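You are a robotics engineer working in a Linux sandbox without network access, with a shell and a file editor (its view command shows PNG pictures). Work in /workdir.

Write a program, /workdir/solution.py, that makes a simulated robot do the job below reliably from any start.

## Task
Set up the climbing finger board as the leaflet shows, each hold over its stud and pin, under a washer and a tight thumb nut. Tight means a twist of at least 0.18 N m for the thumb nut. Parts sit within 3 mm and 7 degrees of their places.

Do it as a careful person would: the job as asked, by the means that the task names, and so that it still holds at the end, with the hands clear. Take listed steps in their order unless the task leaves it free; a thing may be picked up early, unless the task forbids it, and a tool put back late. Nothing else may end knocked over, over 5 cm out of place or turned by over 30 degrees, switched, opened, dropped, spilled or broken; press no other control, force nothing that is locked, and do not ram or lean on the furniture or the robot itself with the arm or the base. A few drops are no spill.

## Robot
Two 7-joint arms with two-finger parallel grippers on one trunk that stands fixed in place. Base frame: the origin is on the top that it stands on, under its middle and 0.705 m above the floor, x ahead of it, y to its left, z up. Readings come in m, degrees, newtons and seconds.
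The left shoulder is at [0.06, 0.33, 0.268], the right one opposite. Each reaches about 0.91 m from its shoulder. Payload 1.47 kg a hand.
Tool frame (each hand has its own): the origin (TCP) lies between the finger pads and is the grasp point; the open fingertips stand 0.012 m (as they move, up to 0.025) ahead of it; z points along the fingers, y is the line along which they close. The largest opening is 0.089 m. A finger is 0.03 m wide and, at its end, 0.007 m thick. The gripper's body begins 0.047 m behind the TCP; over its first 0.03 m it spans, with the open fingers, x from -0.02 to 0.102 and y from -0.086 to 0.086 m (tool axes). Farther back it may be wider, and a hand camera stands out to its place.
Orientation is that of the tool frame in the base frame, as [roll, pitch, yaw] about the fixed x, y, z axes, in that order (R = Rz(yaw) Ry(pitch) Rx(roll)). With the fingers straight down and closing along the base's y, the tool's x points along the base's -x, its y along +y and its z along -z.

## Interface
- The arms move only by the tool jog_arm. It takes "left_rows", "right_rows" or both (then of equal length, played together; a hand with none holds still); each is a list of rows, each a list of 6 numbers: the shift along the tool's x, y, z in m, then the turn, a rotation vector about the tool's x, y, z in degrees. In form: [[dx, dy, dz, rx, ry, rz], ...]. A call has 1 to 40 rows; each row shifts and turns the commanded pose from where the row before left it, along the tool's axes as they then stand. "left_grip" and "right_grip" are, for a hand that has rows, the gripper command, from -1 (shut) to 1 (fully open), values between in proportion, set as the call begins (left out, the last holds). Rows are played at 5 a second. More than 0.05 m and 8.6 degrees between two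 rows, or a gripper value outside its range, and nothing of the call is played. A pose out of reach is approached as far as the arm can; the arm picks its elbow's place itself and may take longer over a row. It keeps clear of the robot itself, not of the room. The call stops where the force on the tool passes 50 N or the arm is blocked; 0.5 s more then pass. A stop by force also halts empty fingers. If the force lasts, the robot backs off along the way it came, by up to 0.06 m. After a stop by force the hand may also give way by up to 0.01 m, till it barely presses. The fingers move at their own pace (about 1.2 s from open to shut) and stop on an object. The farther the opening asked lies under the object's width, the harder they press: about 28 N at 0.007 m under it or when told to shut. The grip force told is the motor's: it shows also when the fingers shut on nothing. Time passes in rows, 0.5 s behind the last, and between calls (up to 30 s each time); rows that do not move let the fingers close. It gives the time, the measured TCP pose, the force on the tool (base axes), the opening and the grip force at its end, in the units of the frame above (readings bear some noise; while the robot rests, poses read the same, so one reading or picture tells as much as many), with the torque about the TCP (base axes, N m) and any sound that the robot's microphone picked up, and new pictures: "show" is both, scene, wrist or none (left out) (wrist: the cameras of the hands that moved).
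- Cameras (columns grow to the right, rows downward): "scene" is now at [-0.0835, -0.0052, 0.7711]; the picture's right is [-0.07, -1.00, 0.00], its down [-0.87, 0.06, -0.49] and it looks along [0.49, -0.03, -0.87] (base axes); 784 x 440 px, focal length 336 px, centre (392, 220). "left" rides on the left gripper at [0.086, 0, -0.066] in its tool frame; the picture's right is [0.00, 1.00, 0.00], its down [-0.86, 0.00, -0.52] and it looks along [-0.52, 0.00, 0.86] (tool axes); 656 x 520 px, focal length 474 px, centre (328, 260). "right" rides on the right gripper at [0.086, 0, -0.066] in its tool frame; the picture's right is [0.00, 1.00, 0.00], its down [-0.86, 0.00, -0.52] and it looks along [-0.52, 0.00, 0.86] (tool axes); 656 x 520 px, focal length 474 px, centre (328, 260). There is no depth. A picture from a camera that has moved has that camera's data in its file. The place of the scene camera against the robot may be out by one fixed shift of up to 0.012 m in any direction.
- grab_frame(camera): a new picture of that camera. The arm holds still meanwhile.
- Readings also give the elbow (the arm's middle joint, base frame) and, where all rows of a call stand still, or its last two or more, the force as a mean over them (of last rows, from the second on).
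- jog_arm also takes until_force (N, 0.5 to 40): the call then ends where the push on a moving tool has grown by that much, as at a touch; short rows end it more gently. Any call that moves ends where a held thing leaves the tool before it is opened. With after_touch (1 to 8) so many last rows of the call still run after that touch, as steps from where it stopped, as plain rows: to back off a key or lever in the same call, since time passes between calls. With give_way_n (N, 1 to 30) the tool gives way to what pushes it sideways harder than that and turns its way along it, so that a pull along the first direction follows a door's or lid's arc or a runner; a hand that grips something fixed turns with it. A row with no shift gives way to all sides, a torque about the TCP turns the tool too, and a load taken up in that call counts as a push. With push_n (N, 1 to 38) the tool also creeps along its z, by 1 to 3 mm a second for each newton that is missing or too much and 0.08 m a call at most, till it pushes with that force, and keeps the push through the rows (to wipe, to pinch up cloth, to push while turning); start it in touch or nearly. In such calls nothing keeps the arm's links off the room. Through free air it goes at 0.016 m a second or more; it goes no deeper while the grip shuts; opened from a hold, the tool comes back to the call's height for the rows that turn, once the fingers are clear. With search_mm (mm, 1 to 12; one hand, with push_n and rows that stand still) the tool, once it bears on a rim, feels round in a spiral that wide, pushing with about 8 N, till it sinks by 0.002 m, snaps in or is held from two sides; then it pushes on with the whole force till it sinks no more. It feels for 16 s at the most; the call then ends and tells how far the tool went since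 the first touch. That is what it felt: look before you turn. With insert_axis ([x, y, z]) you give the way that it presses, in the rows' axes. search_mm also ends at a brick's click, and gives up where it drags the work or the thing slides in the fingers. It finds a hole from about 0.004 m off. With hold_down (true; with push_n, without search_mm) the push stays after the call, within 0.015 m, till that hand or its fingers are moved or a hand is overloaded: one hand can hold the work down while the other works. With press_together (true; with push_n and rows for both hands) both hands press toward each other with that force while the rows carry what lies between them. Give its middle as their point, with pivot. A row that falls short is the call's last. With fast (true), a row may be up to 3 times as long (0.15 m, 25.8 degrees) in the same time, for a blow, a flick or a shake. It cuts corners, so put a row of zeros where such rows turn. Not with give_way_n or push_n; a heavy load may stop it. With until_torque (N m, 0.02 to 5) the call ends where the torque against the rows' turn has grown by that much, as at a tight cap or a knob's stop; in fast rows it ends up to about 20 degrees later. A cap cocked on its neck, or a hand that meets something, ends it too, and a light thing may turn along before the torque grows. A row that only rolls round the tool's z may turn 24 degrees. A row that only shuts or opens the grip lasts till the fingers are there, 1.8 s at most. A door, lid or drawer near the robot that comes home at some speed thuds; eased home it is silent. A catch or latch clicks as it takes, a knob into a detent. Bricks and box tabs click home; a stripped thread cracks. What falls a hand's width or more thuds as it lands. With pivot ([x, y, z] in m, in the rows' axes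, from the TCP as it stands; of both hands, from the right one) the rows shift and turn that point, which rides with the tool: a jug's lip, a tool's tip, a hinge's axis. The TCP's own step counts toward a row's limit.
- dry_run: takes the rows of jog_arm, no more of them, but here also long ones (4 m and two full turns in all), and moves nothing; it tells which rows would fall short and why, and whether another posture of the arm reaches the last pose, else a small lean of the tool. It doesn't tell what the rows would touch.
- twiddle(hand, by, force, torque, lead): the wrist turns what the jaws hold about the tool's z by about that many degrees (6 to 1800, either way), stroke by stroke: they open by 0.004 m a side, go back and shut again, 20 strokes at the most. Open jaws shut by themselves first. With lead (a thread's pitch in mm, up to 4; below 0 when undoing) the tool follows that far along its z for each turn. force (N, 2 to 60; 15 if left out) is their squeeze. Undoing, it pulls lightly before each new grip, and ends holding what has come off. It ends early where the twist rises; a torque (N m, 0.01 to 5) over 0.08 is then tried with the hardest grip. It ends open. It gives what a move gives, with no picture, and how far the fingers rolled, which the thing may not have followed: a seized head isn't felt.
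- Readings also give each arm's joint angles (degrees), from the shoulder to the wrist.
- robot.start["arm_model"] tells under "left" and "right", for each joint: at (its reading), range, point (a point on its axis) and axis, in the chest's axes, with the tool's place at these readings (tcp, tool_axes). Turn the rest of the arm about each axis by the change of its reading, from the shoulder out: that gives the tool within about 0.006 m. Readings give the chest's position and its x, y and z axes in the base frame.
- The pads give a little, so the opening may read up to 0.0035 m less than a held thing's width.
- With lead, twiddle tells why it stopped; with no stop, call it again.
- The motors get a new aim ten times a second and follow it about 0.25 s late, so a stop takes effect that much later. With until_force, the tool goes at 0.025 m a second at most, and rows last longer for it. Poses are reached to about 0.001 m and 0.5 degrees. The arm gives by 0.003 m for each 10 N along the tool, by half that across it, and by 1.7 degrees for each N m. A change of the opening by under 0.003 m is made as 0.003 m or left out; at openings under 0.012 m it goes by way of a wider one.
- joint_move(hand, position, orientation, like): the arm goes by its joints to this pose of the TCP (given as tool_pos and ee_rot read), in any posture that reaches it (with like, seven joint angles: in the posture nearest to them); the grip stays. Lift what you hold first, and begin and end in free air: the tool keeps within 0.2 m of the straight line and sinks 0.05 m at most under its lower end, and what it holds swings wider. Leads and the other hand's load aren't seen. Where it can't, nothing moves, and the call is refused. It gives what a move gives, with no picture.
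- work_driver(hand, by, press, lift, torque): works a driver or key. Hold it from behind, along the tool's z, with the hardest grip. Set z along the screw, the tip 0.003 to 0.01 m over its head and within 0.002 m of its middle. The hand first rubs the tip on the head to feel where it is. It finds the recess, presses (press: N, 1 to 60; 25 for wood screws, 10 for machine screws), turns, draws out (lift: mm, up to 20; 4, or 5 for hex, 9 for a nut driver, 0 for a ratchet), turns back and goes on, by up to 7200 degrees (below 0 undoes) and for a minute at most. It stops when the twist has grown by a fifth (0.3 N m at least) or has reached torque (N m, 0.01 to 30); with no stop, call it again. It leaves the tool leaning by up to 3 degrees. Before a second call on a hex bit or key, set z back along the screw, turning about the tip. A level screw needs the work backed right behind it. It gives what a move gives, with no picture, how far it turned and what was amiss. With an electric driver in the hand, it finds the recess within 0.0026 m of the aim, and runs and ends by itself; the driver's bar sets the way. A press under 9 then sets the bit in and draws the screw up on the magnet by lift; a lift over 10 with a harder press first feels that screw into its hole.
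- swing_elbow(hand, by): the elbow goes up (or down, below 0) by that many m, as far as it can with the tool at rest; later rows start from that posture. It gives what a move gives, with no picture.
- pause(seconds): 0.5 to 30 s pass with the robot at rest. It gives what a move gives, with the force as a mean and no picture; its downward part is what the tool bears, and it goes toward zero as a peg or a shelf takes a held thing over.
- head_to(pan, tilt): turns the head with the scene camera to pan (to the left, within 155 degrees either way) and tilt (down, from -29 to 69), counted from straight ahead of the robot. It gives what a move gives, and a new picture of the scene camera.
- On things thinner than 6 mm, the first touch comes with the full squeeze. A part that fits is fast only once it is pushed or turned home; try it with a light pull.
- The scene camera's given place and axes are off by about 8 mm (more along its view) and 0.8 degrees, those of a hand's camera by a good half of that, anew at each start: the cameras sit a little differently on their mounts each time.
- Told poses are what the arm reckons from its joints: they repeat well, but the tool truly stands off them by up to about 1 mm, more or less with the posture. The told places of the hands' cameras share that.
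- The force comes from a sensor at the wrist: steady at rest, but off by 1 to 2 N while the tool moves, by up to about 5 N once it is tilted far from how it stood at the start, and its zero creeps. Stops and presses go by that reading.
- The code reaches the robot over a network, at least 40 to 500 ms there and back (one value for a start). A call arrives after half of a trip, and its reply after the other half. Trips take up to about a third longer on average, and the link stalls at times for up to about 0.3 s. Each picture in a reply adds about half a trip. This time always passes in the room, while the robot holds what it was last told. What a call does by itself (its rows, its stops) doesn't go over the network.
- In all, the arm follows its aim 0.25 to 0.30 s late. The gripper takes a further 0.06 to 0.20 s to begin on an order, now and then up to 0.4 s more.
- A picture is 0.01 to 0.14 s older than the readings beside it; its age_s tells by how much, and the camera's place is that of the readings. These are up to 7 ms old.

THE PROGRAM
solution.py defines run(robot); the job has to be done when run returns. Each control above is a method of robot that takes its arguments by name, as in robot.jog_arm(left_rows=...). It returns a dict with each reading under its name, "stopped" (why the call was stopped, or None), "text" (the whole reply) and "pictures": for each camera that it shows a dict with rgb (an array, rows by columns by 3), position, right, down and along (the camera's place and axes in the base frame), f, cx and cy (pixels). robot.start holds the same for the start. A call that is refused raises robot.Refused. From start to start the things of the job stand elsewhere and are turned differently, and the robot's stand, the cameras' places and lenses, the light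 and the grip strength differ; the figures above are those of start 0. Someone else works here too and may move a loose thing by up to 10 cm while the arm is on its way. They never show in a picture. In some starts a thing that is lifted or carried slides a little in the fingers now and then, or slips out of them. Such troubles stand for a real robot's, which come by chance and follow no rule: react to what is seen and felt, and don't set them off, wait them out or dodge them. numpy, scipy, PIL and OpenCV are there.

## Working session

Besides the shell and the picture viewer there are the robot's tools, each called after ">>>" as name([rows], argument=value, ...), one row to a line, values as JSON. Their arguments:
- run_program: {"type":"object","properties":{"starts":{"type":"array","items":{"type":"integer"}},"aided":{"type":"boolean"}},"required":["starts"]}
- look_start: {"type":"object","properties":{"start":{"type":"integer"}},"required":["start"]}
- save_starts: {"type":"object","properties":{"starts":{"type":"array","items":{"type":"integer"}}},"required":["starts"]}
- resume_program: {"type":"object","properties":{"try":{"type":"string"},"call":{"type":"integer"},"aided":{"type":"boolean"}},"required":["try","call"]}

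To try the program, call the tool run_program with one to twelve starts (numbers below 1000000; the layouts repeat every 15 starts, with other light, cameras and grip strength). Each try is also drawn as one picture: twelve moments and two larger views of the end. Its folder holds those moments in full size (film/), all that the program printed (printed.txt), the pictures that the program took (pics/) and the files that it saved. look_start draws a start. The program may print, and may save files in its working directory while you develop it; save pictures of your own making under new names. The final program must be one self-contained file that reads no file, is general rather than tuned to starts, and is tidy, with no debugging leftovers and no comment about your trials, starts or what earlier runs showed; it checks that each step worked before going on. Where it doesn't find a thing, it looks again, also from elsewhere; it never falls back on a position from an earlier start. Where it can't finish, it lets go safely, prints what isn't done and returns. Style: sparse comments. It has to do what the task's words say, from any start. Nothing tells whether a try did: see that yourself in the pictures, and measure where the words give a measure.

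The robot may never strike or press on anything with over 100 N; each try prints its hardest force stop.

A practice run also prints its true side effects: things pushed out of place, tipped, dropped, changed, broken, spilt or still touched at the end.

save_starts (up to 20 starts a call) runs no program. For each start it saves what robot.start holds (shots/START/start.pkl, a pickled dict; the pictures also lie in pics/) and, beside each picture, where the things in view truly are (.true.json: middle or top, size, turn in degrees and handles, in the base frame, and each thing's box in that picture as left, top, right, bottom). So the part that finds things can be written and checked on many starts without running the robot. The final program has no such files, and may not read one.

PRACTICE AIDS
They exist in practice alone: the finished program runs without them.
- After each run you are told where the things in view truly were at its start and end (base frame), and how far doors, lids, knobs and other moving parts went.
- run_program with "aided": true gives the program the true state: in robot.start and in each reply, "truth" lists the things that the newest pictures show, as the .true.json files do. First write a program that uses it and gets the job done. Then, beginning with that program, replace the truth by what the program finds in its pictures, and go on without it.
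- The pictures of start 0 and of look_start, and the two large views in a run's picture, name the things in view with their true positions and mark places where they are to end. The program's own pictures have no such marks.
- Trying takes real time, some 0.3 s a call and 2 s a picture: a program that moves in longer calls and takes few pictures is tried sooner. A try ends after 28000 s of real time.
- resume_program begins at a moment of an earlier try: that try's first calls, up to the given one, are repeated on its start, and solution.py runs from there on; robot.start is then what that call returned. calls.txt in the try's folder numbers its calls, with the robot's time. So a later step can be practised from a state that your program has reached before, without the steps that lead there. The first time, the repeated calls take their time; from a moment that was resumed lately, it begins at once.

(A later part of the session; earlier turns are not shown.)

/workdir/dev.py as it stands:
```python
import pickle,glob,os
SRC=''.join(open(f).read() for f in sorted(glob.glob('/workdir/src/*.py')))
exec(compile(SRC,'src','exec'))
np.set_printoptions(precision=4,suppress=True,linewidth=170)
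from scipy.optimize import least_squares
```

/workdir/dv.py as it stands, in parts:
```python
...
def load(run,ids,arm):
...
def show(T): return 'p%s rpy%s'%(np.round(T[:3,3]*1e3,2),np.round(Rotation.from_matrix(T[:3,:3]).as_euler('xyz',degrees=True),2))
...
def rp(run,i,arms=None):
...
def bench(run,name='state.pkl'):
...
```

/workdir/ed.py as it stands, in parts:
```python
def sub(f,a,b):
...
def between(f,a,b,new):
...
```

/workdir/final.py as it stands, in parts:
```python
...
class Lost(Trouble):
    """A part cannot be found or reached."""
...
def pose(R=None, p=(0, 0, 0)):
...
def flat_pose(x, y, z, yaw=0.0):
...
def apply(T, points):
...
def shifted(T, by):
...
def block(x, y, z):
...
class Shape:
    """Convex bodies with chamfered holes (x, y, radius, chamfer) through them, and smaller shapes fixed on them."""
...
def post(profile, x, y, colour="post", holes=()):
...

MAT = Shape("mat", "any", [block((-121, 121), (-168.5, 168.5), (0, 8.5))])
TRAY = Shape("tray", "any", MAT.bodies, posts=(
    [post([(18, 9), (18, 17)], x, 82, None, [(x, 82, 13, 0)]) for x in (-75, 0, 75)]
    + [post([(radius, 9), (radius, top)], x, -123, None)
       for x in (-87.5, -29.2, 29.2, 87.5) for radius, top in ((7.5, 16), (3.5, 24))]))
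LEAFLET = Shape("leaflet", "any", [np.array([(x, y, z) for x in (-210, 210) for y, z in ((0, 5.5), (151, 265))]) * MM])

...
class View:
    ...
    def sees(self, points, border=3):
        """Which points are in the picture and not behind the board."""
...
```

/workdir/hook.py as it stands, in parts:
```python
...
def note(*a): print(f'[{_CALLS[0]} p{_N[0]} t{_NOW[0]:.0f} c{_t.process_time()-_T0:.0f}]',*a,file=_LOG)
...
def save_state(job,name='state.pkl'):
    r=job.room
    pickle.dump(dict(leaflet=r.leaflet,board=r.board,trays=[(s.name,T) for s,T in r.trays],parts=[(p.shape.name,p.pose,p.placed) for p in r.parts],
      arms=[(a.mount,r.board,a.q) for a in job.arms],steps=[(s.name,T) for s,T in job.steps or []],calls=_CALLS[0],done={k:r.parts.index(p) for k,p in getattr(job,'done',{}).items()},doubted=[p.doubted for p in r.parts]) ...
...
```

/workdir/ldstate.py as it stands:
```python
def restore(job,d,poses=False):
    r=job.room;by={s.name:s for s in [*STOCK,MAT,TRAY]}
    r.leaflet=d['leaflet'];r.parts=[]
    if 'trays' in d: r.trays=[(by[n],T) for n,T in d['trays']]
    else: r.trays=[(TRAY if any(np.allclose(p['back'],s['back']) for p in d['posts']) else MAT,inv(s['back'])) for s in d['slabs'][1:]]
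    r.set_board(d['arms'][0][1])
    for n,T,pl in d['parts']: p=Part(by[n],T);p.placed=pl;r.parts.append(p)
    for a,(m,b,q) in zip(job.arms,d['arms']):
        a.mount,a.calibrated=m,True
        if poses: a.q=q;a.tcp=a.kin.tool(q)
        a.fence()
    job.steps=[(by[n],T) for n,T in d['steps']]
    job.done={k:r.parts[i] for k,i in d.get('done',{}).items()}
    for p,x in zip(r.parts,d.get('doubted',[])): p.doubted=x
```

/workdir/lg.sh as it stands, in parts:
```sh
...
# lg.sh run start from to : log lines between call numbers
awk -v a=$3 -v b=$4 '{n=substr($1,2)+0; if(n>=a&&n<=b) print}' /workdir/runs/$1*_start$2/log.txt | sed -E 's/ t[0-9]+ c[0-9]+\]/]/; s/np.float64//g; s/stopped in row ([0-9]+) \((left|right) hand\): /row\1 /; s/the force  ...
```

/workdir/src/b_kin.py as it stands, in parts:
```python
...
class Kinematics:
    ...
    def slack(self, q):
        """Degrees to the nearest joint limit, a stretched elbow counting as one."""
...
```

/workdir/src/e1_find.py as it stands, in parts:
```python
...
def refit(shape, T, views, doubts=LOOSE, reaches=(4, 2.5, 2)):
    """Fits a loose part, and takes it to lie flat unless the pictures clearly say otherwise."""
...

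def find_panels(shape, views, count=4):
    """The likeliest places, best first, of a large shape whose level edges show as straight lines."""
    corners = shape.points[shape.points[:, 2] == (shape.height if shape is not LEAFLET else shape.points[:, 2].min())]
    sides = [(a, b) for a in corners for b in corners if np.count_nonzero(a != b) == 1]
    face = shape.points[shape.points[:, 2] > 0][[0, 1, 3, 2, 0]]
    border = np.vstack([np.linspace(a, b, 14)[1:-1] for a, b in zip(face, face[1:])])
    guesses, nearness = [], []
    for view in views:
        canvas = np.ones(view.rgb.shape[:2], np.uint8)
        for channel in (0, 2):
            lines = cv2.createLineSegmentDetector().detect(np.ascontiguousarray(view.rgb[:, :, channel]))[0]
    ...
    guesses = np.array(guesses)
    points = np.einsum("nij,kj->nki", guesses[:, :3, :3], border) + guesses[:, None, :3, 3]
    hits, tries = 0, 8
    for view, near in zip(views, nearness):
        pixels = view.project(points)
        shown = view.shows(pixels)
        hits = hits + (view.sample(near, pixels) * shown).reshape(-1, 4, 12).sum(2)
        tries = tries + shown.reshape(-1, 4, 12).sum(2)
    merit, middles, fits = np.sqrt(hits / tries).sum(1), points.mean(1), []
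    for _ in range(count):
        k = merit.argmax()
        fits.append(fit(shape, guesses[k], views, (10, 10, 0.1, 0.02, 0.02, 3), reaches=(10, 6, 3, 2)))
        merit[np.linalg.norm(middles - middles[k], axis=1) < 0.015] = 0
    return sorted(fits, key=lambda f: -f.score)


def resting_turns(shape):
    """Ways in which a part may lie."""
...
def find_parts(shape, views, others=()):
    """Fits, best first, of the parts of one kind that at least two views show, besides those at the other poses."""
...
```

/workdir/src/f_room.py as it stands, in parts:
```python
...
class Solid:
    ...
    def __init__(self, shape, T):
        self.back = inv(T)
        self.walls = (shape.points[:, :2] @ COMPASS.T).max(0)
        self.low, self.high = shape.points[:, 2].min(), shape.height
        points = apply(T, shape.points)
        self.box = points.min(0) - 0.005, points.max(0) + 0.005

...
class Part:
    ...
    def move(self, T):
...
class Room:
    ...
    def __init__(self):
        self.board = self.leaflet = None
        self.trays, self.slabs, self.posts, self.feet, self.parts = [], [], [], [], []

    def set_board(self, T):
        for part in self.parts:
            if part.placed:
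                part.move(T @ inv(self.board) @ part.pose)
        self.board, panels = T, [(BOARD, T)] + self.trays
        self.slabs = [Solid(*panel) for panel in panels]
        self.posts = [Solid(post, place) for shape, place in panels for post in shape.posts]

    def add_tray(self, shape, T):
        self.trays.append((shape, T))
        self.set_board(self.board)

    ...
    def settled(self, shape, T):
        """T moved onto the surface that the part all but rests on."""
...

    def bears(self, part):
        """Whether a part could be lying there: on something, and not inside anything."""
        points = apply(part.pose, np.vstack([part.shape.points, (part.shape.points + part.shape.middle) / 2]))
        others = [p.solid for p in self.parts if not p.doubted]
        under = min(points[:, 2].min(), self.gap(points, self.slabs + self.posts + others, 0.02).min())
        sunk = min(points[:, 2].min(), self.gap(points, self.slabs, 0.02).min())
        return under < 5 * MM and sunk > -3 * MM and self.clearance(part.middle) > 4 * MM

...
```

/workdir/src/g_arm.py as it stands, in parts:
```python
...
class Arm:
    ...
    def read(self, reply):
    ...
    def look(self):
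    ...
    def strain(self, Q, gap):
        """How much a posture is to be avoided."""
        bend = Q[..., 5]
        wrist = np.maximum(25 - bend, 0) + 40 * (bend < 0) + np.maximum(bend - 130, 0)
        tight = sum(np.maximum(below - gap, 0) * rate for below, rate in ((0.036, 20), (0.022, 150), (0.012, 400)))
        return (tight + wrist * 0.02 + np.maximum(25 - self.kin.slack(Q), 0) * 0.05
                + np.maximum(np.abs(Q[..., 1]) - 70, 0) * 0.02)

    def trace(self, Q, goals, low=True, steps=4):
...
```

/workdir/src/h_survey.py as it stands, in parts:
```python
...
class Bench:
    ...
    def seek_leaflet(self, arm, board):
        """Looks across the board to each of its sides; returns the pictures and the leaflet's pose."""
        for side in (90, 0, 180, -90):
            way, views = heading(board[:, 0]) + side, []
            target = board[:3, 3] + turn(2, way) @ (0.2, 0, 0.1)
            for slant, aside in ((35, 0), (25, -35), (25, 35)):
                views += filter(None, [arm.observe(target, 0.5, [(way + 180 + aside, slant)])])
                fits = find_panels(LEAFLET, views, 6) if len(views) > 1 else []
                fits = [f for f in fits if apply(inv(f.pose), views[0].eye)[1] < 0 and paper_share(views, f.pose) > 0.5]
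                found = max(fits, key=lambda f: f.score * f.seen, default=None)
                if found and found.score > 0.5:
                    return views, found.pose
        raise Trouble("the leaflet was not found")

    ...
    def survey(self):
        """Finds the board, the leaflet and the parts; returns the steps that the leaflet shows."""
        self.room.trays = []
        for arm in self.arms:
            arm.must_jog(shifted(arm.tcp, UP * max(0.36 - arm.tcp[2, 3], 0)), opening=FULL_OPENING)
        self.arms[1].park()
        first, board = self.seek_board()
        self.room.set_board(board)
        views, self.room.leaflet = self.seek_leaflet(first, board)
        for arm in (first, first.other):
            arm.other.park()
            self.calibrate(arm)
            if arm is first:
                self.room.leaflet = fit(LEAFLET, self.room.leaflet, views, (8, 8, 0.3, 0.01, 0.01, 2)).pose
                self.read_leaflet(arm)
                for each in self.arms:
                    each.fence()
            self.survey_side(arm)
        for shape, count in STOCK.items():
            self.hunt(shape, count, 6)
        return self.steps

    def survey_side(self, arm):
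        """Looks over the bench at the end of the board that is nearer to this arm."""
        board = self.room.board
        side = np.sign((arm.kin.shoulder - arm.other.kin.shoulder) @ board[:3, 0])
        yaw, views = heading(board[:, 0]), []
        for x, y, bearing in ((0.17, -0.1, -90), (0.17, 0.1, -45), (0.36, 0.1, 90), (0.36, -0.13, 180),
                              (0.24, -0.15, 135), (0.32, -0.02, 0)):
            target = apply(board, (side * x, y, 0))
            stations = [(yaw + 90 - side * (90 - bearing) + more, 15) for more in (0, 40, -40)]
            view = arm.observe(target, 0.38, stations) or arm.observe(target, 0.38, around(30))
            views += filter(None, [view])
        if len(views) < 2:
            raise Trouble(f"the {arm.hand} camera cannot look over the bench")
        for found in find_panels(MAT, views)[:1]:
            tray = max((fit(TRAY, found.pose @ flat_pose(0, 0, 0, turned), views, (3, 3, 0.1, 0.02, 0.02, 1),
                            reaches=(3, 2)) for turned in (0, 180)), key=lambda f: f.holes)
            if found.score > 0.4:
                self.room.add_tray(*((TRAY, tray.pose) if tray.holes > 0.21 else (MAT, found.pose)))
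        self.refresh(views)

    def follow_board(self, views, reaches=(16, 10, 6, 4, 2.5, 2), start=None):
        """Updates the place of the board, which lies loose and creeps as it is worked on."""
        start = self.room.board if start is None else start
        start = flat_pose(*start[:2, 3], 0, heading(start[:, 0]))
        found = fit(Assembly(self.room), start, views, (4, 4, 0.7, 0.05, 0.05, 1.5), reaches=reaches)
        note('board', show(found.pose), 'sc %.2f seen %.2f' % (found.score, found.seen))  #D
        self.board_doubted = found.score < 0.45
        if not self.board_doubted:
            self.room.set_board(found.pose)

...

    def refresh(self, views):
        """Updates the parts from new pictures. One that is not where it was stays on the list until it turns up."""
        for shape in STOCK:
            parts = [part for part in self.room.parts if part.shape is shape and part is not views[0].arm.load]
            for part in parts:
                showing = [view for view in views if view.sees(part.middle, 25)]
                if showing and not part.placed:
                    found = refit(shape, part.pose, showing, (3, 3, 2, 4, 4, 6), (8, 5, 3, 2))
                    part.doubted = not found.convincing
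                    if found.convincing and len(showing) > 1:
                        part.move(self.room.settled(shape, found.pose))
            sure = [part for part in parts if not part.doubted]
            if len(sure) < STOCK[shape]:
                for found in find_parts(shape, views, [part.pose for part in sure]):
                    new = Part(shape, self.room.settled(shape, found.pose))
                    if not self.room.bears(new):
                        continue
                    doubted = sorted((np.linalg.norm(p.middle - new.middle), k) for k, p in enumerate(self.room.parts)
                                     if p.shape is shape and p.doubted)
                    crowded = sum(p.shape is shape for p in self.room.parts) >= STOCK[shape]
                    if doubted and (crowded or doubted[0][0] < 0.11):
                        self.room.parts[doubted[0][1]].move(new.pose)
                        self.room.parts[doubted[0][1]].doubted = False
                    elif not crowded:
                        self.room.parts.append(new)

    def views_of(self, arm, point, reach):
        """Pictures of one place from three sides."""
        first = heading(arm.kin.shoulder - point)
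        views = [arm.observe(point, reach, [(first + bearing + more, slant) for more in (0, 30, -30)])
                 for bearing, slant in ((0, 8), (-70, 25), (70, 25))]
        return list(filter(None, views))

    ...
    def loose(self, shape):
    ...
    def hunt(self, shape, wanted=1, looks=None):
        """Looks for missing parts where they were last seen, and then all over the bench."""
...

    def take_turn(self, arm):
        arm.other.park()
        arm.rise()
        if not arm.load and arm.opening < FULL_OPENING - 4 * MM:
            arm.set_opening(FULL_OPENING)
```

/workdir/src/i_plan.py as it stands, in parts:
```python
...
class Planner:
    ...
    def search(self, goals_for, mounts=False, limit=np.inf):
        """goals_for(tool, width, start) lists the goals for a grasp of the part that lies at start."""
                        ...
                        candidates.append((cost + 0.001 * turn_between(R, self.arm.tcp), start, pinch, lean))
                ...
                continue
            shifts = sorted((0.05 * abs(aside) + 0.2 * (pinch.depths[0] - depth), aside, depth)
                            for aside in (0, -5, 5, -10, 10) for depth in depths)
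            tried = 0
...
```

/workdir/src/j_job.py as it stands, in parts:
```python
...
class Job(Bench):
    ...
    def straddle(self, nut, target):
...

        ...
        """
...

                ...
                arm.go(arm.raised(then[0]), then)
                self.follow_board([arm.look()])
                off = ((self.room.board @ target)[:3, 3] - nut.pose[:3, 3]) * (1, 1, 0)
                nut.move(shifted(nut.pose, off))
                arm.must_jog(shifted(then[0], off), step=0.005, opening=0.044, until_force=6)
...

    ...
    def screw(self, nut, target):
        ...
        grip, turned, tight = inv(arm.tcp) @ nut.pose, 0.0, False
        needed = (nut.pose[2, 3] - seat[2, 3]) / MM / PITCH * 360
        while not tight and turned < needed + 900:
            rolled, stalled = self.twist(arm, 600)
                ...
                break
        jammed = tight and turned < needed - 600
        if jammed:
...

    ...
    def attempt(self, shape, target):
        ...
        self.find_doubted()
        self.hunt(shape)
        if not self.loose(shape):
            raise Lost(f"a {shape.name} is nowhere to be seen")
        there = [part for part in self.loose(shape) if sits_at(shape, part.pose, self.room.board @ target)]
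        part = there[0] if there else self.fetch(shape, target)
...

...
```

```bash
cd /workdir && ls runs/027_start48 | grep -v pkl; sed -n '126,133p;204,210p' runs/027_start48/calls.txt | cut -c1-700; cat > w1.py <<'EOF'
exec(open('dv.py').read())
for i in (38,39,40,58,59,60,63,64,65,68,69):
    v=rp('027_start48',i);print(i,show(v.tool),v.p['q'],v.p['opening'])
EOF
python w1.py
```

```text
calls.txt
film
film.png
log.txt
pics
printed.txt
solution.py
126 212.8 s joint_move
127 212.8 s grab_frame
128 216.6 s jog_arm
129 216.7 s grab_frame
130 219.4 s jog_arm
131 220.9 s jog_arm
132 222.5 s jog_arm
133 223.6 s joint_move
204 341.6 s grab_frame
205 345.1 s jog_arm
206 345.2 s grab_frame
207 348.3 s jog_arm
208 349.8 s jog_arm
209 351.2 s jog_arm
210 353.7 s joint_move
38 p[ 68.3 -95.5 117.8] rpy[ 179.9    0.  -135.1] [-35.4  71.3 121.2 166.  -55.7  78.8 -92.5] 0.0889
39 p[ 69.6 -94.3  54.2] rpy[-180.    -0.2 -134.7] [-28.3  84.9 100.2 167.9 -78.8  87.2 -85.5] 0.0376
40 p[103.  -44.8 201. ] rpy[-178.4  -16.4 -120.8] [ -14.5   70.4  116.3  135.7  -43.   100.5 -111. ] 0.0889
58 p[ 283.9 -260.6  118.1] rpy[-180.     0.  -139.2] [-101.4   78.6  118.5  165.2  -59.7   86.  -155.2] 0.0889
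59 p[ 283.2 -260.3   58.8] rpy[-180.     0.1 -139.2] [ -97.7   92.7  100.5  168.   -80.3   94.7 -150.3] 0.0619
60 p[ 309.1 -254.8  205.9] rpy[ 178.2  -16.5 -149.5] [ -79.9   68.5  120.7  139.2  -41.9  104.3 -142.7] 0.0889
63 p[ 284.1 -259.8  117.6] rpy[-180.    -0.2 -138.9] [-101.1   78.2  118.4  165.1  -59.7   85.7 -155.3] 0.0889
64 p[ 284.5 -260.3   60.7] rpy[ 179.8    0.  -139.1] [ -97.3   92.4  101.   167.5  -79.6   94.6 -150.4] 0.0619
65 p[ 309.3 -255.1  205.9] rpy[ 177.9  -16.5 -149.3] [ -80.    68.6  120.6  139.1  -41.8  104.2 -143.1] 0.0889
68 p[ 283.7 -260.8  117.3] rpy[179.8   0.2  40.9] [-137.6   45.8  151.1  170.   -25.4   54.8   -4.2] 0.0889
69 p[ 283.2 -259.4   60.4] rpy[-179.8   -0.2   40.9] [-137.4   32.5  145.6  174.3  -29.8   37.1   -3.8] 0.0619
```

```bash
cd /workdir && cat > w1.py <<'EOF'
exec(open('dv.py').read())
import re,os
job=bench('027_start48','state0.pkl');print(job.arms[0].kin.limits.T)
np.set_printoptions(precision=0,suppress=True)
rows=[]
for d in sorted(glob.glob('runs/02[2467]_*')):
    L_=[l for l in open(d+'/log.txt') if ' track ' in l or 'closed' in l or 'TROUBLE' in l]
    for a,b in zip(L_,L_[1:]):
        if ' track ' in a and ('closed' in b or 'fell short' in b):
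            n=int(re.search(r' p(\d+) ',a).group(1))-1
            p=pickle.load(open(f'{d}/p{n:03d}.pkl','rb'))
            if p['q'][3]>158: rows.append((p['q'][3],os.path.basename(d),p['q'],p['tcp'][:3,3]*1e3,'OK' if 'closed' in b else 'SHORT'))
for r in sorted(rows,key=lambda r:r[0]): print(*r[1:])
EOF
python w1.py
```

```text
[[-175. -116. -175.   -3. -175.  -95. -175.]
 [ 175.  118.  175.  181.  175.  178.  175.]]
024_start41 [  2. -66.  81. 158.  72.  71.  59.] [135. -52.  59.] OK
027_start56 [  2. -70.  81. 158.  74.  74.  58.] [136. -53.  59.] OK
027_start43 [-65.  40. 103. 159. -56.  49. -56.] [ 265. -115.   58.] OK
024_start64 [  72.  -20.  -63.  159.  148.  -35. -131.] [ 243. -345.   61.] OK
026_start79 [  72.  -19.  -63.  159.  148.  -35. -130.] [ 242. -346.   60.] OK
022_start49 [  71.  -20.  -63.  159.  148.  -34. -130.] [ 244. -345.   61.] OK
024_start38 [ -42.   65.  100.  159.  -72.   70. -108.] [175. -69.  58.] OK
024_start65 [ -42.   65.  100.  159.  -72.   70. -108.] [175. -69.  58.] OK
026_start46 [ -42.   66.  100.  159.  -72.   70. -108.] [176. -68.  60.] OK
022_start50 [ -42.   66.  100.  159.  -72.   70. -109.] [176. -69.  59.] OK
024_start41 [ 72. -17. -59. 159. -28.  33. -56.] [ 357. -230.   59.] OK
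022_start47 [ 137.  -61.  -80.  159.  -70.   66. -110.] [177. -69.  59.] OK
022_start49 [ 96. -68. -80. 159. -72.  73. -34.] [ 318. -215.   62.] OK
027_start53 [ 137.  -60.  -80.  159.  -69.   66. -110.] [176. -69.  59.] OK
027_start56 [ 71. -17. -57. 159. -27.  33. -57.] [ 357. -231.   61.] OK
027_start61 [ 137.  -62.  -80.  159.  -70.   67. -110.] [176. -70.  60.] OK
024_start64 [ 96. -67. -80. 159. -72.  72. -34.] [ 319. -215.   61.] OK
026_start79 [ 137.  -61.  -79.  159.  -69.   66. -110.] [175. -69.  60.] OK
026_start80 [ -42.   65.  100.  159.  -72.   70. -109.] [176. -71.  60.] OK
027_start48 [ 137.  -62.  -80.  159.  -70.   67. -110.] [175. -70.  59.] OK
022_start49 [ 137.  -62.  -80.  160.  -70.   67. -110.] [176. -70.  61.] OK
027_start43 [ 137.  -60.  -79.  160.  -69.   66. -110.] [175. -69.  60.] OK
022_start47 [ 72. -17. -57. 160. 153. -33. -26.] [ 235. -322.   60.] OK
024_start31 [ 137.  -61.  -80.  160.  -70.   66. -110.] [176. -69.  59.] OK
024_start62 [ 137.  -61.  -80.  160.  -70.   66. -110.] [176. -69.  60.] OK
026_start39 [-16. -59.  80. 160.  69.  64.  58.] [223. -96.  58.] OK
026_start39 [-42. -59.  79. 160.  68.  65.   8.] [ 311. -195.   60.] OK
026_start79 [ 96. -68. -80. 160. -72.  72. -33.] [ 317. -215.   61.] OK
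027_start54 [-15. -58.  80. 160.  69.  64.  58.] [222. -94.  58.] OK
024_start64 [ 137.  -61.  -80.  160.  -70.   67. -110.] [176. -71.  59.] OK
026_start95 [ 137.  -61.  -80.  160.  -70.   66. -110.] [176. -69.  59.] OK
027_start54 [-42. -60.  79. 160.  68.  65.   8.] [ 310. -193.   62.] OK
024_start33 [ 137.  -61.  -80.  160.  -70.   66. -110.] [176. -70.  59.] OK
026_start77 [ 137.  -61.  -80.  160.  -71.   66. -110.] [176. -70.  59.] OK
024_start62 [ 71. -18. -56. 160. 152. -33. -25.] [ 234. -320.   60.] OK
027_start48 [133. -65. -79. 160. -71.  69.  66.] [188. -78.  62.] OK
024_start31 [  83.  -20.  -58.  160.  149.  -34. -144.] [ 231. -297.   60.] OK
026_start77 [ 68. -18. -54. 160. 154. -33. -27.] [ 231. -322.   61.] OK
027_start61 [  82.  -20.  -58.  160.  150.  -34. -146.] [ 230. -299.   60.] OK
026_start46 [  82.  -20.  -58.  161.  150.  -34. -146.] [ 229. -298.   60.] OK
024_start31 [ 57. -15. -45. 161. -21.  32.  68.] [ 356. -244.   62.] OK
027_start67 [ 12. -61.  76. 161.  48.  93. -29.] [  60. -184.   72.] OK
027_start51 [-100.   36.  108.  161.  -52.   46.   30.] [ 337. -245.   61.] OK
026_start46 [ 58. -16. -46. 161. -22.  32.  69.] [ 355. -244.   61.] OK
022_start52 [ -38.   62.  100.  161.  -71.   67. -114.] [144. -69.  53.] OK
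027_start42 [ 60. -15. -49. 162. 158. -30.  85.] [ 224. -328.   53.] OK
027_start67 [ -39.   63.  100.  162.  -72.   67. -114.] [146. -70.  53.] OK
024_start36 [ 74. -29. -65. 162. -43.  40.  24.] [ 337. -244.   61.] OK
026_start79 [   1.  -19.   52.  162.   29.   33. -117.] [ 263. -114.   59.] OK
027_start53 [ 78. -15. -35. 163. -16.  31. -85.] [ 264. -114.   58.] OK
027_start42 [ 78. -15. -35. 163. -18.  30. -83.] [ 264. -115.   58.] OK
022_start50 [-102.   69.  102.  163.  -72.   73.   46.] [ 317. -280.   59.] OK
027_start56 [ 71. -14. -23. 163. -11.  30.  45.] [ 249. -102.   59.] OK
024_start65 [-102.   69.  102.  164.  -72.   73.   47.] [ 316. -279.   59.] OK
026_start80 [-103.   65.  103.  164.  -70.   70.   45.] [ 317. -280.   61.] OK
027_start42 [ 61. -21. -48. 164. -29.  34.  24.] [ 333. -238.   61.] OK
022_start40 [ 107.  -15.   12.  164.  166.  -29. -109.] [  34. -167.   66.] OK
027_start55 [ 108.  -15.   11.  164.  166.  -29. -108.] [  34. -168.   66.] OK
024_start38 [ 116.  -66.  -76.  165.  -54.   83. -128.] [ 164. -190.   60.] OK
027_start55 [101. -71. -78. 165. -73.  75. 116.] [ 269. -184.   59.] OK
026_start80 [ -34.   70.  101.  165.  -64.   76. -104.] [  75. -113.   55.] OK
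022_start50 [ -34.   66.  102.  166.  -62.   72. -106.] [  75. -113.   55.] OK
026_start95 [ -34.   66.  103.  166.  -61.   72. -106.] [  73. -113.   55.] OK
027_start43 [-98.  71. 103. 166. -73.  75.   5.] [ 298. -255.   60.] OK
026_start95 [-43. -40.  66. 166.  53.  47. -40.] [ 317. -280.   61.] OK
027_start56 [ 95. -66. -76. 166. -70.  70. -71.] [ 271. -197.   60.] OK
022_start47 [ -78.   40.  120.  167.  -34.   63. -147.] [ 165. -191.   61.] OK
024_start33 [ -78.   40.  120.  167.  -34.   63. -147.] [ 164. -190.   62.] OK
026_start80 [ -78.   40.  120.  167.  -34.   63. -147.] [ 165. -192.   61.] OK
027_start44 [ 136.  -68.  -75.  167.  -53.   78. -117.] [  79. -155.   64.] OK
022_start50 [ -78.   40.  120.  168.  -35.   63. -146.] [ 164. -190.   61.] OK
024_start62 [ -78.   40.  120.  168.  -34.   63. -146.] [ 164. -190.   60.] OK
024_start65 [ -78.   40.  120.  168.  -35.   64. -146.] [ 163. -190.   61.] OK
026_start39 [ -78.   40.  120.  168.  -34.   63. -147.] [ 164. -190.   60.] OK
026_start95 [ -78.   39.  121.  168.  -33.   63. -147.] [ 164. -190.   60.] OK
027_start43 [ -78.   40.  120.  168.  -34.   63. -146.] [ 163. -189.   61.] OK
027_start48 [ -97.   92.  101.  168.  -80.   95. -150.] [ 284. -260.   61.] SHORT
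026_start77 [ -79.   39.  122.  168.  -33.   62. -147.] [ 163. -189.   62.] OK
027_start44 [ -78.   40.  120.  168.  -34.   63. -146.] [ 164. -190.   61.] OK
027_start54 [ -79.   39.  122.  168.  -33.   62. -147.] [ 162. -189.   62.] OK
027_start48 [-28.  85. 100. 168. -79.  87. -86.] [ 70. -94.  54.] SHORT
024_start33 [-28.  84. 100. 168. -79.  86. -85.] [ 69. -94.  53.] OK
027_start48 [ -98.   93.  100.  168.  -80.   95. -150.] [ 283. -260.   59.] SHORT
027_start60 [ 87. -69. -75. 168. -71.  72.  25.] [ 274. -224.   61.] OK
022_start45 [ 83. -58. -71. 169. -65.  62.  21.] [ 273. -224.   60.] OK
027_start53 [  88.  -66.  -71.  169.  -60.   78. -139.] [ 227. -236.   61.] OK
024_start36 [144. -57. -72. 170. -66.  60. -92.] [ 68. -94.  52.] OK
024_start33 [  74.  -65.  -72.  170.  -69.   68. -158.] [ 280. -260.   59.] OK
024_start38 [ 82. -60. -66. 171. -55.  72.  37.] [ 223. -239.   63.] OK
027_start67 [  70.  -62.  -70.  171.  -66.   65. -146.] [ 278. -267.   60.] OK
022_start52 [  69.  -62.  -70.  172.  -66.   65. -146.] [ 277. -266.   60.] OK
022_start40 [ 72. -59. -68. 172. -64.  62. -87.] [ 269. -250.   60.] OK
026_start39 [  61.  -64.  -70.  173.  -66.   67. -155.] [ 275. -297.   59.] OK
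027_start54 [  60.  -63.  -68.  173.  -65.   66. -155.] [ 275. -295.   60.] OK
026_start39 [ 120.  -64.  -69.  173.  -66.   67. -111.] [ 139. -128.   59.] OK
022_start52 [ 67. -36.  22. 173.  18.  64.   6.] [  59. -187.   72.] OK
024_start41 [ 55. -63. -68. 174. -65.  66.  41.] [ 273. -311.   60.] OK
027_start54 [ 117.  -60.  -66.  174.  -63.   62. -114.] [ 138. -129.   60.] OK
027_start56 [ 55. -64. -68. 174. -65.  66.  41.] [ 273. -311.   60.] OK
027_start61 [  97.  -62.  -67.  174.  -54.   68. -113.] [ 168. -185.   59.] OK
027_start43 [ -61.   32.  139.  174.  -36.   36. -113.] [ 66. -96.  53.] OK
026_start39 [ 58. -32.  41. 174.  36.  36.  20.] [ 66. -97.  53.] OK
027_start48 [-137.   32.  146.  174.  -30.   37.   -4.] [ 283. -259.   60.] OK
027_start48 [-138.   33.  146.  174.  -29.   38.   -5.] [ 282. -260.   61.] OK
027_start48 [-63.  32. 142. 175. -34.  37.  67.] [  63. -100.   54.] OK
027_start44 [ 61. -32.  39. 175.  35.  37.  21.] [  63. -100.   53.] OK
027_start54 [ -64.   32.  143.  175.  -33.   36. -114.] [  63. -100.   54.] OK
024_start36 [ 118.  -61.  -65.  175.  -62.   63. -129.] [ 122. -132.   60.] OK
024_start33 [  8. -30.  13. 176.  12.  34. -32.] [ 281. -260.   60.] OK
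027_start51 [ 118.  -61.  -65.  176.  -63.   63. -129.] [ 122. -132.   59.] OK
022_start49 [ 60. -55. -63. 176. -60.  57. -80.] [ 261. -273.   54.] OK
026_start79 [ 60. -54. -63. 176. -60.  56. -80.] [ 261. -271.   54.] OK
027_start51 [-103.   39.  146.  176.  -25.   51.   25.] [ 169. -186.   60.] OK
024_start64 [ 59. -55. -63. 176. -61.  57. -80.] [ 261. -273.   54.] OK
027_start48 [-102.   39.  145.  176.  -26.   51.   25.] [ 168. -186.   60.] OK
027_start42 [ 126.  -61.  -63.  177.  -61.   63. -155.] [  84. -130.   60.] OK
027_start60 [ 122.  -61.  -63.  177.  -61.   62. -106.] [  96. -131.   59.] OK
024_start62 [ 121.  -65.  -67.  177.  -55.   68. -100.] [  76. -158.   56.] OK
022_start45 [ 122.  -62.  -63.  177.  -62.   64. -106.] [  97. -133.   59.] OK
022_start47 [122. -65. -67. 177. -55.  68. -99.] [  75. -158.   57.] OK
026_start77 [ 121.  -64.  -67.  177.  -55.   67. -100.] [  75. -159.   55.] OK
022_start50 [-124.   44.  149.  177.  -29.   66.    1.] [ 182. -282.   64.] OK
026_start95 [-125.   44.  149.  177.  -29.   66.    1.] [ 181. -282.   63.] OK
024_start38 [128. -68. -68. 178. -67.  69. 135.] [  80. -137.   54.] OK
024_start65 [-125.   44.  150.  178.  -29.   66.    1.] [ 181. -283.   64.] OK
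026_start80 [-126.   44.  150.  178.  -29.   66.    1.] [ 181. -283.   64.] OK
027_start53 [131. -64. -67. 178. -65.  66. -42.] [  69. -135.   53.] OK
026_start39 [ 64. -33.   6. 178.   6.  36.  21.] [ 142. -125.   60.] OK
027_start60 [  6. -39.  18. 178.  12.  60. -10.] [ 180. -290.   57.] OK
027_start56 [104. -67. -58. 178. -63.  76. -31.] [ 169. -189.   63.] OK
027_start42 [104. -66. -58. 178. -62.  75. -31.] [ 169. -188.   62.] OK
027_start67 [104. -66. -58. 178. -63.  76. -31.] [ 169. -189.   62.] OK
022_start45 [  6. -39.  18. 179.  12.  60. -10.] [ 180. -291.   57.] OK
024_start31 [104. -66. -58. 179. -63.  76. -30.] [ 168. -188.   62.] OK
026_start46 [104. -66. -58. 179. -62.  76. -31.] [ 169. -189.   63.] OK
026_start79 [104. -66. -58. 179. -62.  76. -31.] [ 168. -189.   62.] OK
027_start55 [104. -66. -58. 179. -63.  75. -30.] [ 168. -189.   62.] OK
022_start52 [104. -67. -58. 179. -63.  76. -31.] [ 167. -190.   62.] OK
024_start41 [103. -66. -58. 179. -62.  76. -31.] [ 168. -190.   62.] OK
027_start44 [   6.  -35.    1.  179.    0.   36. -107.] [ 275. -304.   60.] OK
022_start49 [104. -67. -58. 179. -63.  77. -30.] [ 167. -189.   62.] OK
024_start36 [103. -66. -58. 179. -62.  76. -31.] [ 168. -189.   62.] OK
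024_start65 [ -76.   35.  153.  179.  -26.   36. -130.] [  71. -117.   52.] OK
027_start53 [104. -66. -58. 179. -63.  75. -31.] [ 168. -189.   62.] OK
027_start55 [ 34. -38.  -2. 179.  -9.  58. -13.] [ 180. -279.   57.] OK
027_start60 [  85.  -34.   18.  179.   17.   36. -140.] [  36. -117.   56.] OK
022_start40 [ 38. -39.  -7. 179. -12.  59. -11.] [ 179. -279.   58.] OK
022_start40 [103. -67. -58. 179. -63.  76. -31.] [ 168. -190.   62.] OK
027_start61 [104. -66. -58. 179. -63.  76. -30.] [ 168. -189.   62.] OK
024_start64 [104. -67. -58. 179. -63.  76. -31.] [ 168. -190.   62.] OK
022_start45 [  85.  -34.   17.  179.   17.   35. -141.] [  37. -118.   54.] OK
027_start60 [ 99. -70. -60. 179. -54.  79.  32.] [ 137. -208.   59.] OK
027_start56 [124. -61. -61. 179. -60.  61.  52.] [  75. -140.   55.] OK
022_start45 [ 98. -70. -60. 180. -54.  78.  30.] [ 137. -209.   60.] OK
024_start41 [125. -64. -63. 180. -63.  64.  54.] [  74. -143.   53.] OK
027_start51 [-85.  37. 156. 180. -24.  37.  50.] [  95. -126.   54.] OK
```

```bash
cd /workdir && python - <<'EOF'
from ed import *
sub('c_shapes','''MAT = Shape("mat", "any", [block((-121, 121), (-168.5, 168.5), (0, 8.5))])
''','''PEDESTALS = [(x, -123, 16) for x in (-87.5, -29.2, 29.2, 87.5)]
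MAT = Shape("mat", "any", [block((-121, 121), (-168.5, 168.5), (0, 8.5))])
''')
sub('c_shapes','''    + [post([(radius, 9), (radius, top)], x, -123, None)
       for x in (-87.5, -29.2, 29.2, 87.5) for radius, top in ((7.5, 16), (3.5, 24))]))
''','''    + [post([(radius, 9), (radius, top)], x, y, None)
       for x, y, z in PEDESTALS for radius, top in ((7.5, z), (3.5, z + 8))]))
''')
sub('f_room','''        self.trays, self.slabs, self.posts, self.feet, self.parts = [], [], [], [], []
''','''        self.trays = {}    # the mat or tray at each hand's end of the board, with its pose
        self.slabs, self.posts, self.feet, self.parts = [], [], [], []
''')
sub('f_room','''[(BOARD, T)] + self.trays
''','''[(BOARD, T), *self.trays.values()]
''')
sub('f_room','''    def add_tray(self, shape, T):
        self.trays.append((shape, T))
''','''    def set_tray(self, hand, shape, T):
        self.trays[hand] = shape, T
''')
between('f_room','''        points = apply(T, shape.points)
        gap, leeway''','''    def bears''','''        tops = [top for kind, place in self.trays.values() if kind is TRAY
                for top in apply(place, np.array(PEDESTALS) * MM)]
        for top in tops if shape is WASHER and T[2, 2] > 0.95 else ():
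            off = T[:3, 3] - top
            if np.linalg.norm(off[:2]) < 7 * MM and abs(off[2]) < 14 * MM:
                return pose(p=top + np.clip(off, -1.2 * MM, 1.2 * MM) * (1, 1, 0))
        points = apply(T, shape.points)
        gap = min(points[:, 2].min(), self.gap(points, self.slabs, 0.02).min())
        return shifted(T, -UP * gap) if -6 * MM < gap < 3.5 * MM else T

''')
sub('e1_find','''def find_panels(shape, views, count=4):
    """The likeliest places, best first, of a large shape whose level edges show as straight lines."""
''','''def find_panels(shape, views, board, count=6):
    """The likeliest places beside the board of a large shape whose level edges show as straight lines."""
''')
sub('e1_find','''    merit, middles, fits = np.sqrt(hits / tries).sum(1), points.mean(1), []
''','''    beside = (np.abs(apply(inv(board), points)[..., :2]) > BOARD.points[:, :2].max(0) - 0.02).any(2).all(1)
    merit, middles, fits = np.sqrt(hits / tries).sum(1) * beside, points.mean(1), []
''')
sub('e1_find','''    return sorted(fits, key=lambda f: -f.score)


def resting''','''    return fits


def resting''')
sub('h_survey','find_panels(LEAFLET, views, 6)','find_panels(LEAFLET, views, board)')
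sub('h_survey','''        self.room.trays = []
''','')
between('h_survey','''        for found in find_panels(MAT, views)[:1]:''','''    def follow_board''','''        sightings = self.sightings(views)
        self.find_tray(arm, views, sightings)
        self.admit(sightings)

    def find_tray(self, arm, views, sightings):
        """Takes the mat or tray that best fits the pictures and the parts that they show."""
        room = self.room
        parts = [(found.shape, found.pose) for found in sightings] + [(part.shape, part.pose) for part in room.parts]

        def merit(score, *tray):
            room.set_tray(arm.hand, *tray)
            return score + 0.08 * sum(room.bears(Part(shape, room.settled(shape, T))) for shape, T in parts)

        options = []
        for found in find_panels(MAT, views, room.board):
            if found.score > 0.4:
                trays = [fit(TRAY, found.pose @ flat_pose(0, 0, 0, turned), views, (3, 3, 0.1, 0.02, 0.02, 1),
                             reaches=(3, 2)) for turned in (0, 180)]
                options += [(found.score + 0.2, MAT, found.pose)]
                options += [(found.score + tray.holes, TRAY, tray.pose) for tray in trays]
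        note('trays', sorted(((round(merit(*o), 2), round(o[0], 2), o[1].name, (o[2][:2, 3] * 1e3).round().tolist()) for o in options), reverse=True)[:4])  #D
        if options:
            room.set_tray(arm.hand, *max(options, key=lambda option: merit(*option))[1:])

''')
between('h_survey','''    def refresh(self, views):''','''    def views_of''','''    def sightings(self, views):
        """Checks the known parts against new pictures, and returns the fits of the others that these show.

        A part that is not where it was stays on the list, in doubt, until it turns up.
        """
        others = []
        for shape, count in STOCK.items():
            parts = [part for part in self.room.parts if part.shape is shape]
            for part in parts:
                showing = [view for view in views if view.sees(part.middle, 25)]
                if showing and not part.placed:
                    found = refit(shape, part.pose, showing, (3, 3, 2, 4, 4, 6), (8, 5, 3, 2))
                    part.doubted = not found.convincing
                    if found.convincing and len(showing) > 1:
                        part.move(self.room.settled(shape, found.pose))
            sure = [part.pose for part in parts if not part.doubted]
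            if len(sure) < count:
                others += find_parts(shape, views, sure)
        return others

    def admit(self, sightings):
        """Takes each sighting that could be real for a part in doubt, or else for one that was not yet seen."""
        for found in sightings:
            new = Part(found.shape, self.room.settled(found.shape, found.pose))
            if not self.room.bears(new):
                continue
            alike = [part for part in self.room.parts if part.shape is new.shape]
            away = {part: np.linalg.norm(part.middle - new.middle) for part in alike if part.doubted}
            complete = len(alike) >= STOCK[new.shape]
            if away and (complete or min(away.values()) < 0.11):
                part = min(away, key=away.get)
                part.move(new.pose)
                part.doubted = False
            elif not complete:
                self.room.parts.append(new)

''')
sub('h_survey','''            self.refresh(views)
        note('look''','''            self.admit(self.sightings(views))
        note('look''')
sub('h_survey','''            self.hunt(shape, count, 6)
''','''            self.hunt(shape, count, 4)
''')
sub('h_survey','''    def take_turn(self, arm):''','''    def seek(self, shape):
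        """Sees to it that a loose part of that kind is known."""
        self.hunt(shape, looks=4)
        for arm in self.arms:
            if not self.loose(shape):
                self.take_turn(arm)
                self.survey_side(arm)
        self.hunt(shape)
        if not self.loose(shape):
            raise Lost(f"a {shape.name} is nowhere to be seen")

    def take_turn(self, arm):''')
sub('j_job','''        self.hunt(shape)
        if not self.loose(shape):
            raise Lost(f"a {shape.name} is nowhere to be seen")
        there''','''        self.seek(shape)
        there''')
sub('j_job','''        needed = (nut.pose[2, 3] - seat[2, 3]) / MM / PITCH * 360
''','''        needed = min(nut.pose[2, 3] - seat[2, 3], NUT_START) / MM / PITCH * 360
''')
sub('j_job','''        while not tight and turned < needed + 900:''','''        while not tight and turned < needed + 1200:''')
sub('j_job','turned < needed - 600','turned < needed - 800')
sub('j_job','''                self.follow_board([arm.look()])
                off = ((self.room.board @ target)[:3, 3] - nut.pose[:3, 3]) * (1, 1, 0)
''','''                height = nut.pose[2, 3] - (self.room.board @ target)[2, 3]
                self.follow_board([arm.look()])
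                off = (self.room.board @ target)[:3, 3] + UP * min(height, NUT_START) - nut.pose[:3, 3]
''')
sub('j_job','''        needed = min(nut.pose[2, 3] - seat[2, 3], NUT_START) / MM''','''        needed = (nut.pose[2, 3] - seat[2, 3]) / MM''')
sub('g_arm','''        return (tight + wrist * 0.02 + np.maximum(25 - self.kin.slack(Q), 0) * 0.05
                + np.maximum(np.abs(Q[..., 1]) - 70, 0) * 0.02)
''','''        drooping = sum(np.maximum(np.abs(Q[..., 1]) - over, 0) * rate for over, rate in ((70, 0.02), (82, 0.1)))
        return tight + drooping + wrist * 0.02 + np.maximum(25 - self.kin.slack(Q), 0) * 0.05
''')
sub('i_plan','''            shifts = sorted((0.05 * abs(aside) + 0.2 * (pinch.depths[0] - depth), aside, depth)
                            for aside''','''            shallow = 0.6 + len(self.part.failures)
            shifts = sorted((0.05 * abs(aside) + 0.2 * (pinch.depths[0] - depth) + shallow * (depth < 2), aside, depth)
                            for aside''')
EOF
sed -i "s/trays=\[(s.name,T) for s,T in r.trays\]/trays=[(s.name,T) for s,T in r.trays.values()]/" hook.py
sed -i "s/if 'trays' in d: r.trays=\[(by\[n\],T) for n,T in d\['trays'\]\]/if 'trays' in d: r.trays={('right' if T[1,3]<0 else 'left'):(by[n],T) for n,T in d['trays']}/" ldstate.py
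cat ed.py; sed -n 1,30p t.py; grep -n "between\|def " ed.py; grep -n -A22 "def settled" src/f_room.py
```

```text
def sub(f,a,b):
    f='src/'+f+'.py';s=open(f).read();assert s.count(a)==1,(f,a,s.count(a));open(f,'w').write(s.replace(a,b))
def between(f,a,b,new):
    f='src/'+f+'.py';s=open(f).read();assert s.count(a)==1,(f,a,s.count(a));i=s.index(a);j=s.index(b,i) if b else len(s);open(f,'w').write(s[:i]+new+s[j:])
from dv import *
import time,sys
import dv
dv.note=lambda *a:None
RUNS={i:'013_start%d'%i for i in (0,5,8,9,10,11,12,13,14)};RUNS.update({i:'012_start%d'%i for i in (1,2,3,4,6,7)})
def park(a):
    q=a.best_posture(pose(hand_down(0),a.kin.shoulder+(0.36,0.18*np.sign(a.kin.shoulder[1]),0.1)))[0]
    if q is not None: a.q=q;a.tcp=a.kin.tool(q)
Arm.park=park
def flatten(job,p,T):
    if p.shape.reversible and T[2,2]<0: T=T@p.shape.half_turn(0)
    if angle_between(T[:3,2],UP)<(20 if p.shape is WASHER else 9 if p.shape.reversible else 4):
        T=pose(swing(T[:3,2],UP)@T[:3,:3],apply(T,p.shape.middle))@pose(p=-p.shape.middle)
    p.move(job.room.settled(p.shape,T))
def play(job,steps):
    out=[]
    for shape,target in steps:
        if not job.loose(shape): continue
        for n in range(5):
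            t=time.time()
            try: plan=job.choose(shape,target)
            except Trouble as e: out.append(f'!!NONE {shape.name} {[p.middle.round(3) for p in job.loose(shape)]}');job.room.parts.remove(job.loose(shape)[0]);break
            part,arm=plan.part,plan.arm;T=part.pose@plan.tool;G=plan.goal@plan.tool;sh=part.shape
            out.append(('' if plan.mounts else 'ASIDE%s '%(plan.goal[:3,3]*100).round())+f'{sh.name.split()[-1][0] if sh.round else sh.name[:3]}{arm.hand[0].upper()} {plan.cost:.1f}'+(f' s{angle_between(T[:3,2],-UP):.0f}/{angle_between(G[:3,2],-UP):.0f}' if min(-T[2,2],-G[2,2])<.99 else '')+(f' {time.time()-t:.0f}s' if time.time()-t>2 else ''))
            for k,X in enumerate((T,G)):
                if k: arm.load,arm.grip=part,inv(plan.tool)
                q=arm.best_posture(arm.raised(X,arm.load,arm.grip),[X])[0];t=time.time()
                try: w=arm.route(q);out[-1]+=f' w{len(w)}'*(len(w)>3)+f' rt{time.time()-t:.0f}'*(time.time()-t>2)
                except Trouble: out[-1]+=f' !!NOWAY{k}'
                arm.q=q;arm.tcp=arm.kin.tool(q)
1:def sub(f,a,b):
3:def between(f,a,b,new):
109:    def settled(self, shape, T):
110-        """T moved onto the surface that the part all but rests on."""
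111-        tops = [top for kind, place in self.trays.values() if kind is TRAY
112-                for top in apply(place, np.array(PEDESTALS) * MM)]
113-        for top in tops if shape is WASHER and T[2, 2] > 0.95 else ():
114-            off = T[:3, 3] - top
115-            if np.linalg.norm(off[:2]) < 7 * MM and abs(off[2]) < 14 * MM:
116-                return pose(p=top + np.clip(off, -1.2 * MM, 1.2 * MM) * (1, 1, 0))
117-        points = apply(T, shape.points)
118-        gap = min(points[:, 2].min(), self.gap(points, self.slabs, 0.02).min())
119-        return shifted(T, -UP * gap) if -6 * MM < gap < 3.5 * MM else T
120-
121-    def bears(self, part):
122-        """Whether a part could be lying there: on something, and not inside anything."""
123-        points = apply(part.pose, np.vstack([part.shape.points, (part.shape.points + part.shape.middle) / 2]))
124-        others = [p.solid for p in self.parts if not p.doubted]
125-        under = min(points[:, 2].min(), self.gap(points, self.slabs + self.posts + others, 0.02).min())
126-        sunk = min(points[:, 2].min(), self.gap(points, self.slabs, 0.02).min())
127-        return under < 5 * MM and sunk > -3 * MM and self.clearance(part.middle) > 4 * MM
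128-
129-    def hand_gaps(self, T, openings, but):
130-        """How far the hand stays from the surfaces under it and from the things around it."""
131-        points = apply(T, np.vstack([finger_points(round(w, 3)) for w in openings] + [BODY_POINTS]))
```

```bash
cd /workdir && python - <<'EOF'
from ed import *
sub('h_survey','''        room = self.room
        parts = [(found.shape, found.pose) for found in sightings] + [(part.shape, part.pose) for part in room.parts]

        def merit(score, *tray):
            room.set_tray(arm.hand, *tray)
            return score + 0.08 * sum(room.bears(Part(shape, room.settled(shape, T))) for shape, T in parts)
''','''        room = self.room

        def merit(score, *tray):
            room.set_tray(arm.hand, *tray)
            return score + 0.08 * sum(room.bears(Part(f.shape, room.settled(f.shape, f.pose))) for f in sightings)
''')
EOF
cat > w2.py <<'EOF'
exec(open('dv.py').read())
import re,os
def note(*a): print('   ',*a[1:],'\n' if 0 else '',end='\n')
for run in sys.argv[1:]:
    d='runs/'+run
    job=bench(run,'state0.pkl');room=job.room;room.parts=[];room.trays={};room.set_board(room.board)
    first=[l for l in open(d+'/log.txt') if 'STEP 0' in l or 'look_around' in l][0]
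    n=int(re.search(r'p(\d+) t',first).group(1))-3*('look_around' in first)
    V=[rp(run,i) for i in range(n)]
    print(run)
    for arm in job.arms:
        W=[v for v in V if v.p['hand']==arm.hand][-6:];t=time.time()
        s=job.sightings(W);job.find_tray(arm,W,s);job.admit(s)
    print('    parts',len(room.parts),[(p.pose[:3,3]*1e3).round(1).tolist() for p in room.parts if p.shape is WASHER],'%.0fs'%(time.time()-t))
EOF
python w2.py 027_start67 026_start39 027_start61 024_start64 026_start80 024_start65 027_start55 2>&1 | sed 's/np.float64//g'
```

```text
027_start67
    [((1.5), (1.02), 'mat', [210.0, -148.0]), ((1.35), (0.87), 'tray', [210.0, -148.0]), ((1.3), (0.82), 'tray', [210.0, -148.0]), ((1.15), (0.67), 'mat', [268.0, -205.0])] 
    [((2.4), (1.52), 'tray', [659.0, 297.0]), ((1.49), (0.85), 'mat', [658.0, 298.0]), ((1.38), (0.58), 'tray', [687.0, 269.0]), ((1.26), (0.7), 'mat', [687.0, 269.0])] 
    parts 17 [[726.4, 189.0, 15.8], [767.7, 230.7, 15.8], [685.0, 147.4, 15.8], [808.4, 271.6, 15.8]] 10s
026_start39
    [((1.51), (1.03), 'mat', [210.0, -147.0]), ((1.41), (0.93), 'mat', [238.0, -175.0]), ((1.36), (0.88), 'tray', [210.0, -147.0]), ((1.34), (0.86), 'tray', [210.0, -147.0])] 
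    [((2.2), (1.32), 'tray', [656.0, 297.0]), ((1.69), (1.13), 'mat', [656.0, 298.0]), ((1.5), (0.94), 'tray', [656.0, 298.0]), ((1.27), (0.71), 'mat', [634.0, 276.0])] 
    parts 17 [[681.9, 148.5, 16.0], [723.3, 189.3, 16.0], [764.2, 230.0, 16.0], [805.0, 270.8, 15.9]] 15s
027_start61
    [((1.47), (0.99), 'mat', [211.0, -148.0]), ((1.34), (0.86), 'tray', [211.0, -148.0]), ((1.28), (0.8), 'tray', [211.0, -148.0]), ((1.21), (0.73), 'mat', [221.0, -157.0])] 
    [((2.37), (1.49), 'tray', [657.0, 297.0]), ((1.67), (1.11), 'mat', [656.0, 298.0]), ((1.51), (0.95), 'tray', [656.0, 298.0]), ((1.3), (0.74), 'mat', [635.0, 276.0])] 
    parts 17 [[682.5, 148.5, 15.9], [723.8, 189.4, 15.9], [765.2, 230.4, 15.9], [804.2, 270.9, 15.9]] 15s
024_start64
    [((1.5), (1.02), 'mat', [209.0, -148.0]), ((1.36), (0.88), 'tray', [209.0, -148.0]), ((1.31), (0.83), 'tray', [209.0, -148.0]), ((1.12), (0.72), 'mat', [160.0, -99.0])] 
    [((2.46), (1.58), 'tray', [658.0, 298.0]), ((1.55), (0.99), 'mat', [657.0, 299.0]), ((1.53), (0.65), 'tray', [669.0, 287.0]), ((1.36), (0.8), 'tray', [657.0, 299.0])] 
    parts 17 [[724.6, 189.5, 15.9], [765.7, 230.3, 15.9], [683.2, 148.8, 15.9], [807.1, 271.5, 15.8]] 11s
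026_start80
    [((1.47), (0.99), 'mat', [209.0, -148.0]), ((1.35), (0.87), 'tray', [209.0, -148.0]), ((1.28), (0.8), 'tray', [209.0, -148.0]), ((1.15), (0.67), 'mat', [255.0, -194.0])] 
    [((2.41), (1.53), 'tray', [657.0, 297.0]), ((1.68), (1.12), 'mat', [656.0, 298.0]), ((1.6), (0.72), 'tray', [685.0, 269.0]), ((1.59), (0.71), 'tray', [667.0, 287.0])] 
    parts 17 [[724.2, 189.1, 15.9], [683.1, 148.1, 15.9], [806.6, 271.3, 15.9], [765.5, 230.3, 15.9]] 13s
024_start65
    [((1.44), (0.96), 'mat', [210.0, -146.0]), ((1.31), (0.83), 'tray', [210.0, -146.0]), ((1.27), (0.79), 'mat', [238.0, -173.0]), ((1.26), (0.78), 'tray', [210.0, -146.0])] 
    [((2.45), (1.57), 'tray', [657.0, 298.0]), ((1.65), (1.09), 'mat', [656.0, 298.0]), ((1.62), (0.74), 'tray', [685.0, 269.0]), ((1.6), (0.72), 'tray', [667.0, 287.0])] 
    parts 17 [[724.0, 189.4, 15.9], [682.7, 148.5, 15.9], [765.3, 230.7, 15.9], [806.2, 271.4, 15.9]] 14s
027_start55
    [((1.46), (0.98), 'mat', [211.0, -147.0]), ((1.28), (0.8), 'tray', [211.0, -147.0]), ((1.27), (0.79), 'tray', [211.0, -147.0]), ((1.09), (0.61), 'mat', [304.0, -241.0])] 
    [((2.32), (1.44), 'tray', [667.0, 289.0]), ((1.67), (1.11), 'mat', [667.0, 290.0]), ((1.59), (0.71), 'tray', [686.0, 270.0]), ((1.47), (0.91), 'tray', [667.0, 290.0])] 
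    parts 17 [[816.7, 263.6, 15.8], [694.2, 140.0, 15.9], [775.8, 222.3, 15.8], [735.1, 181.1, 15.8]] 14s
```

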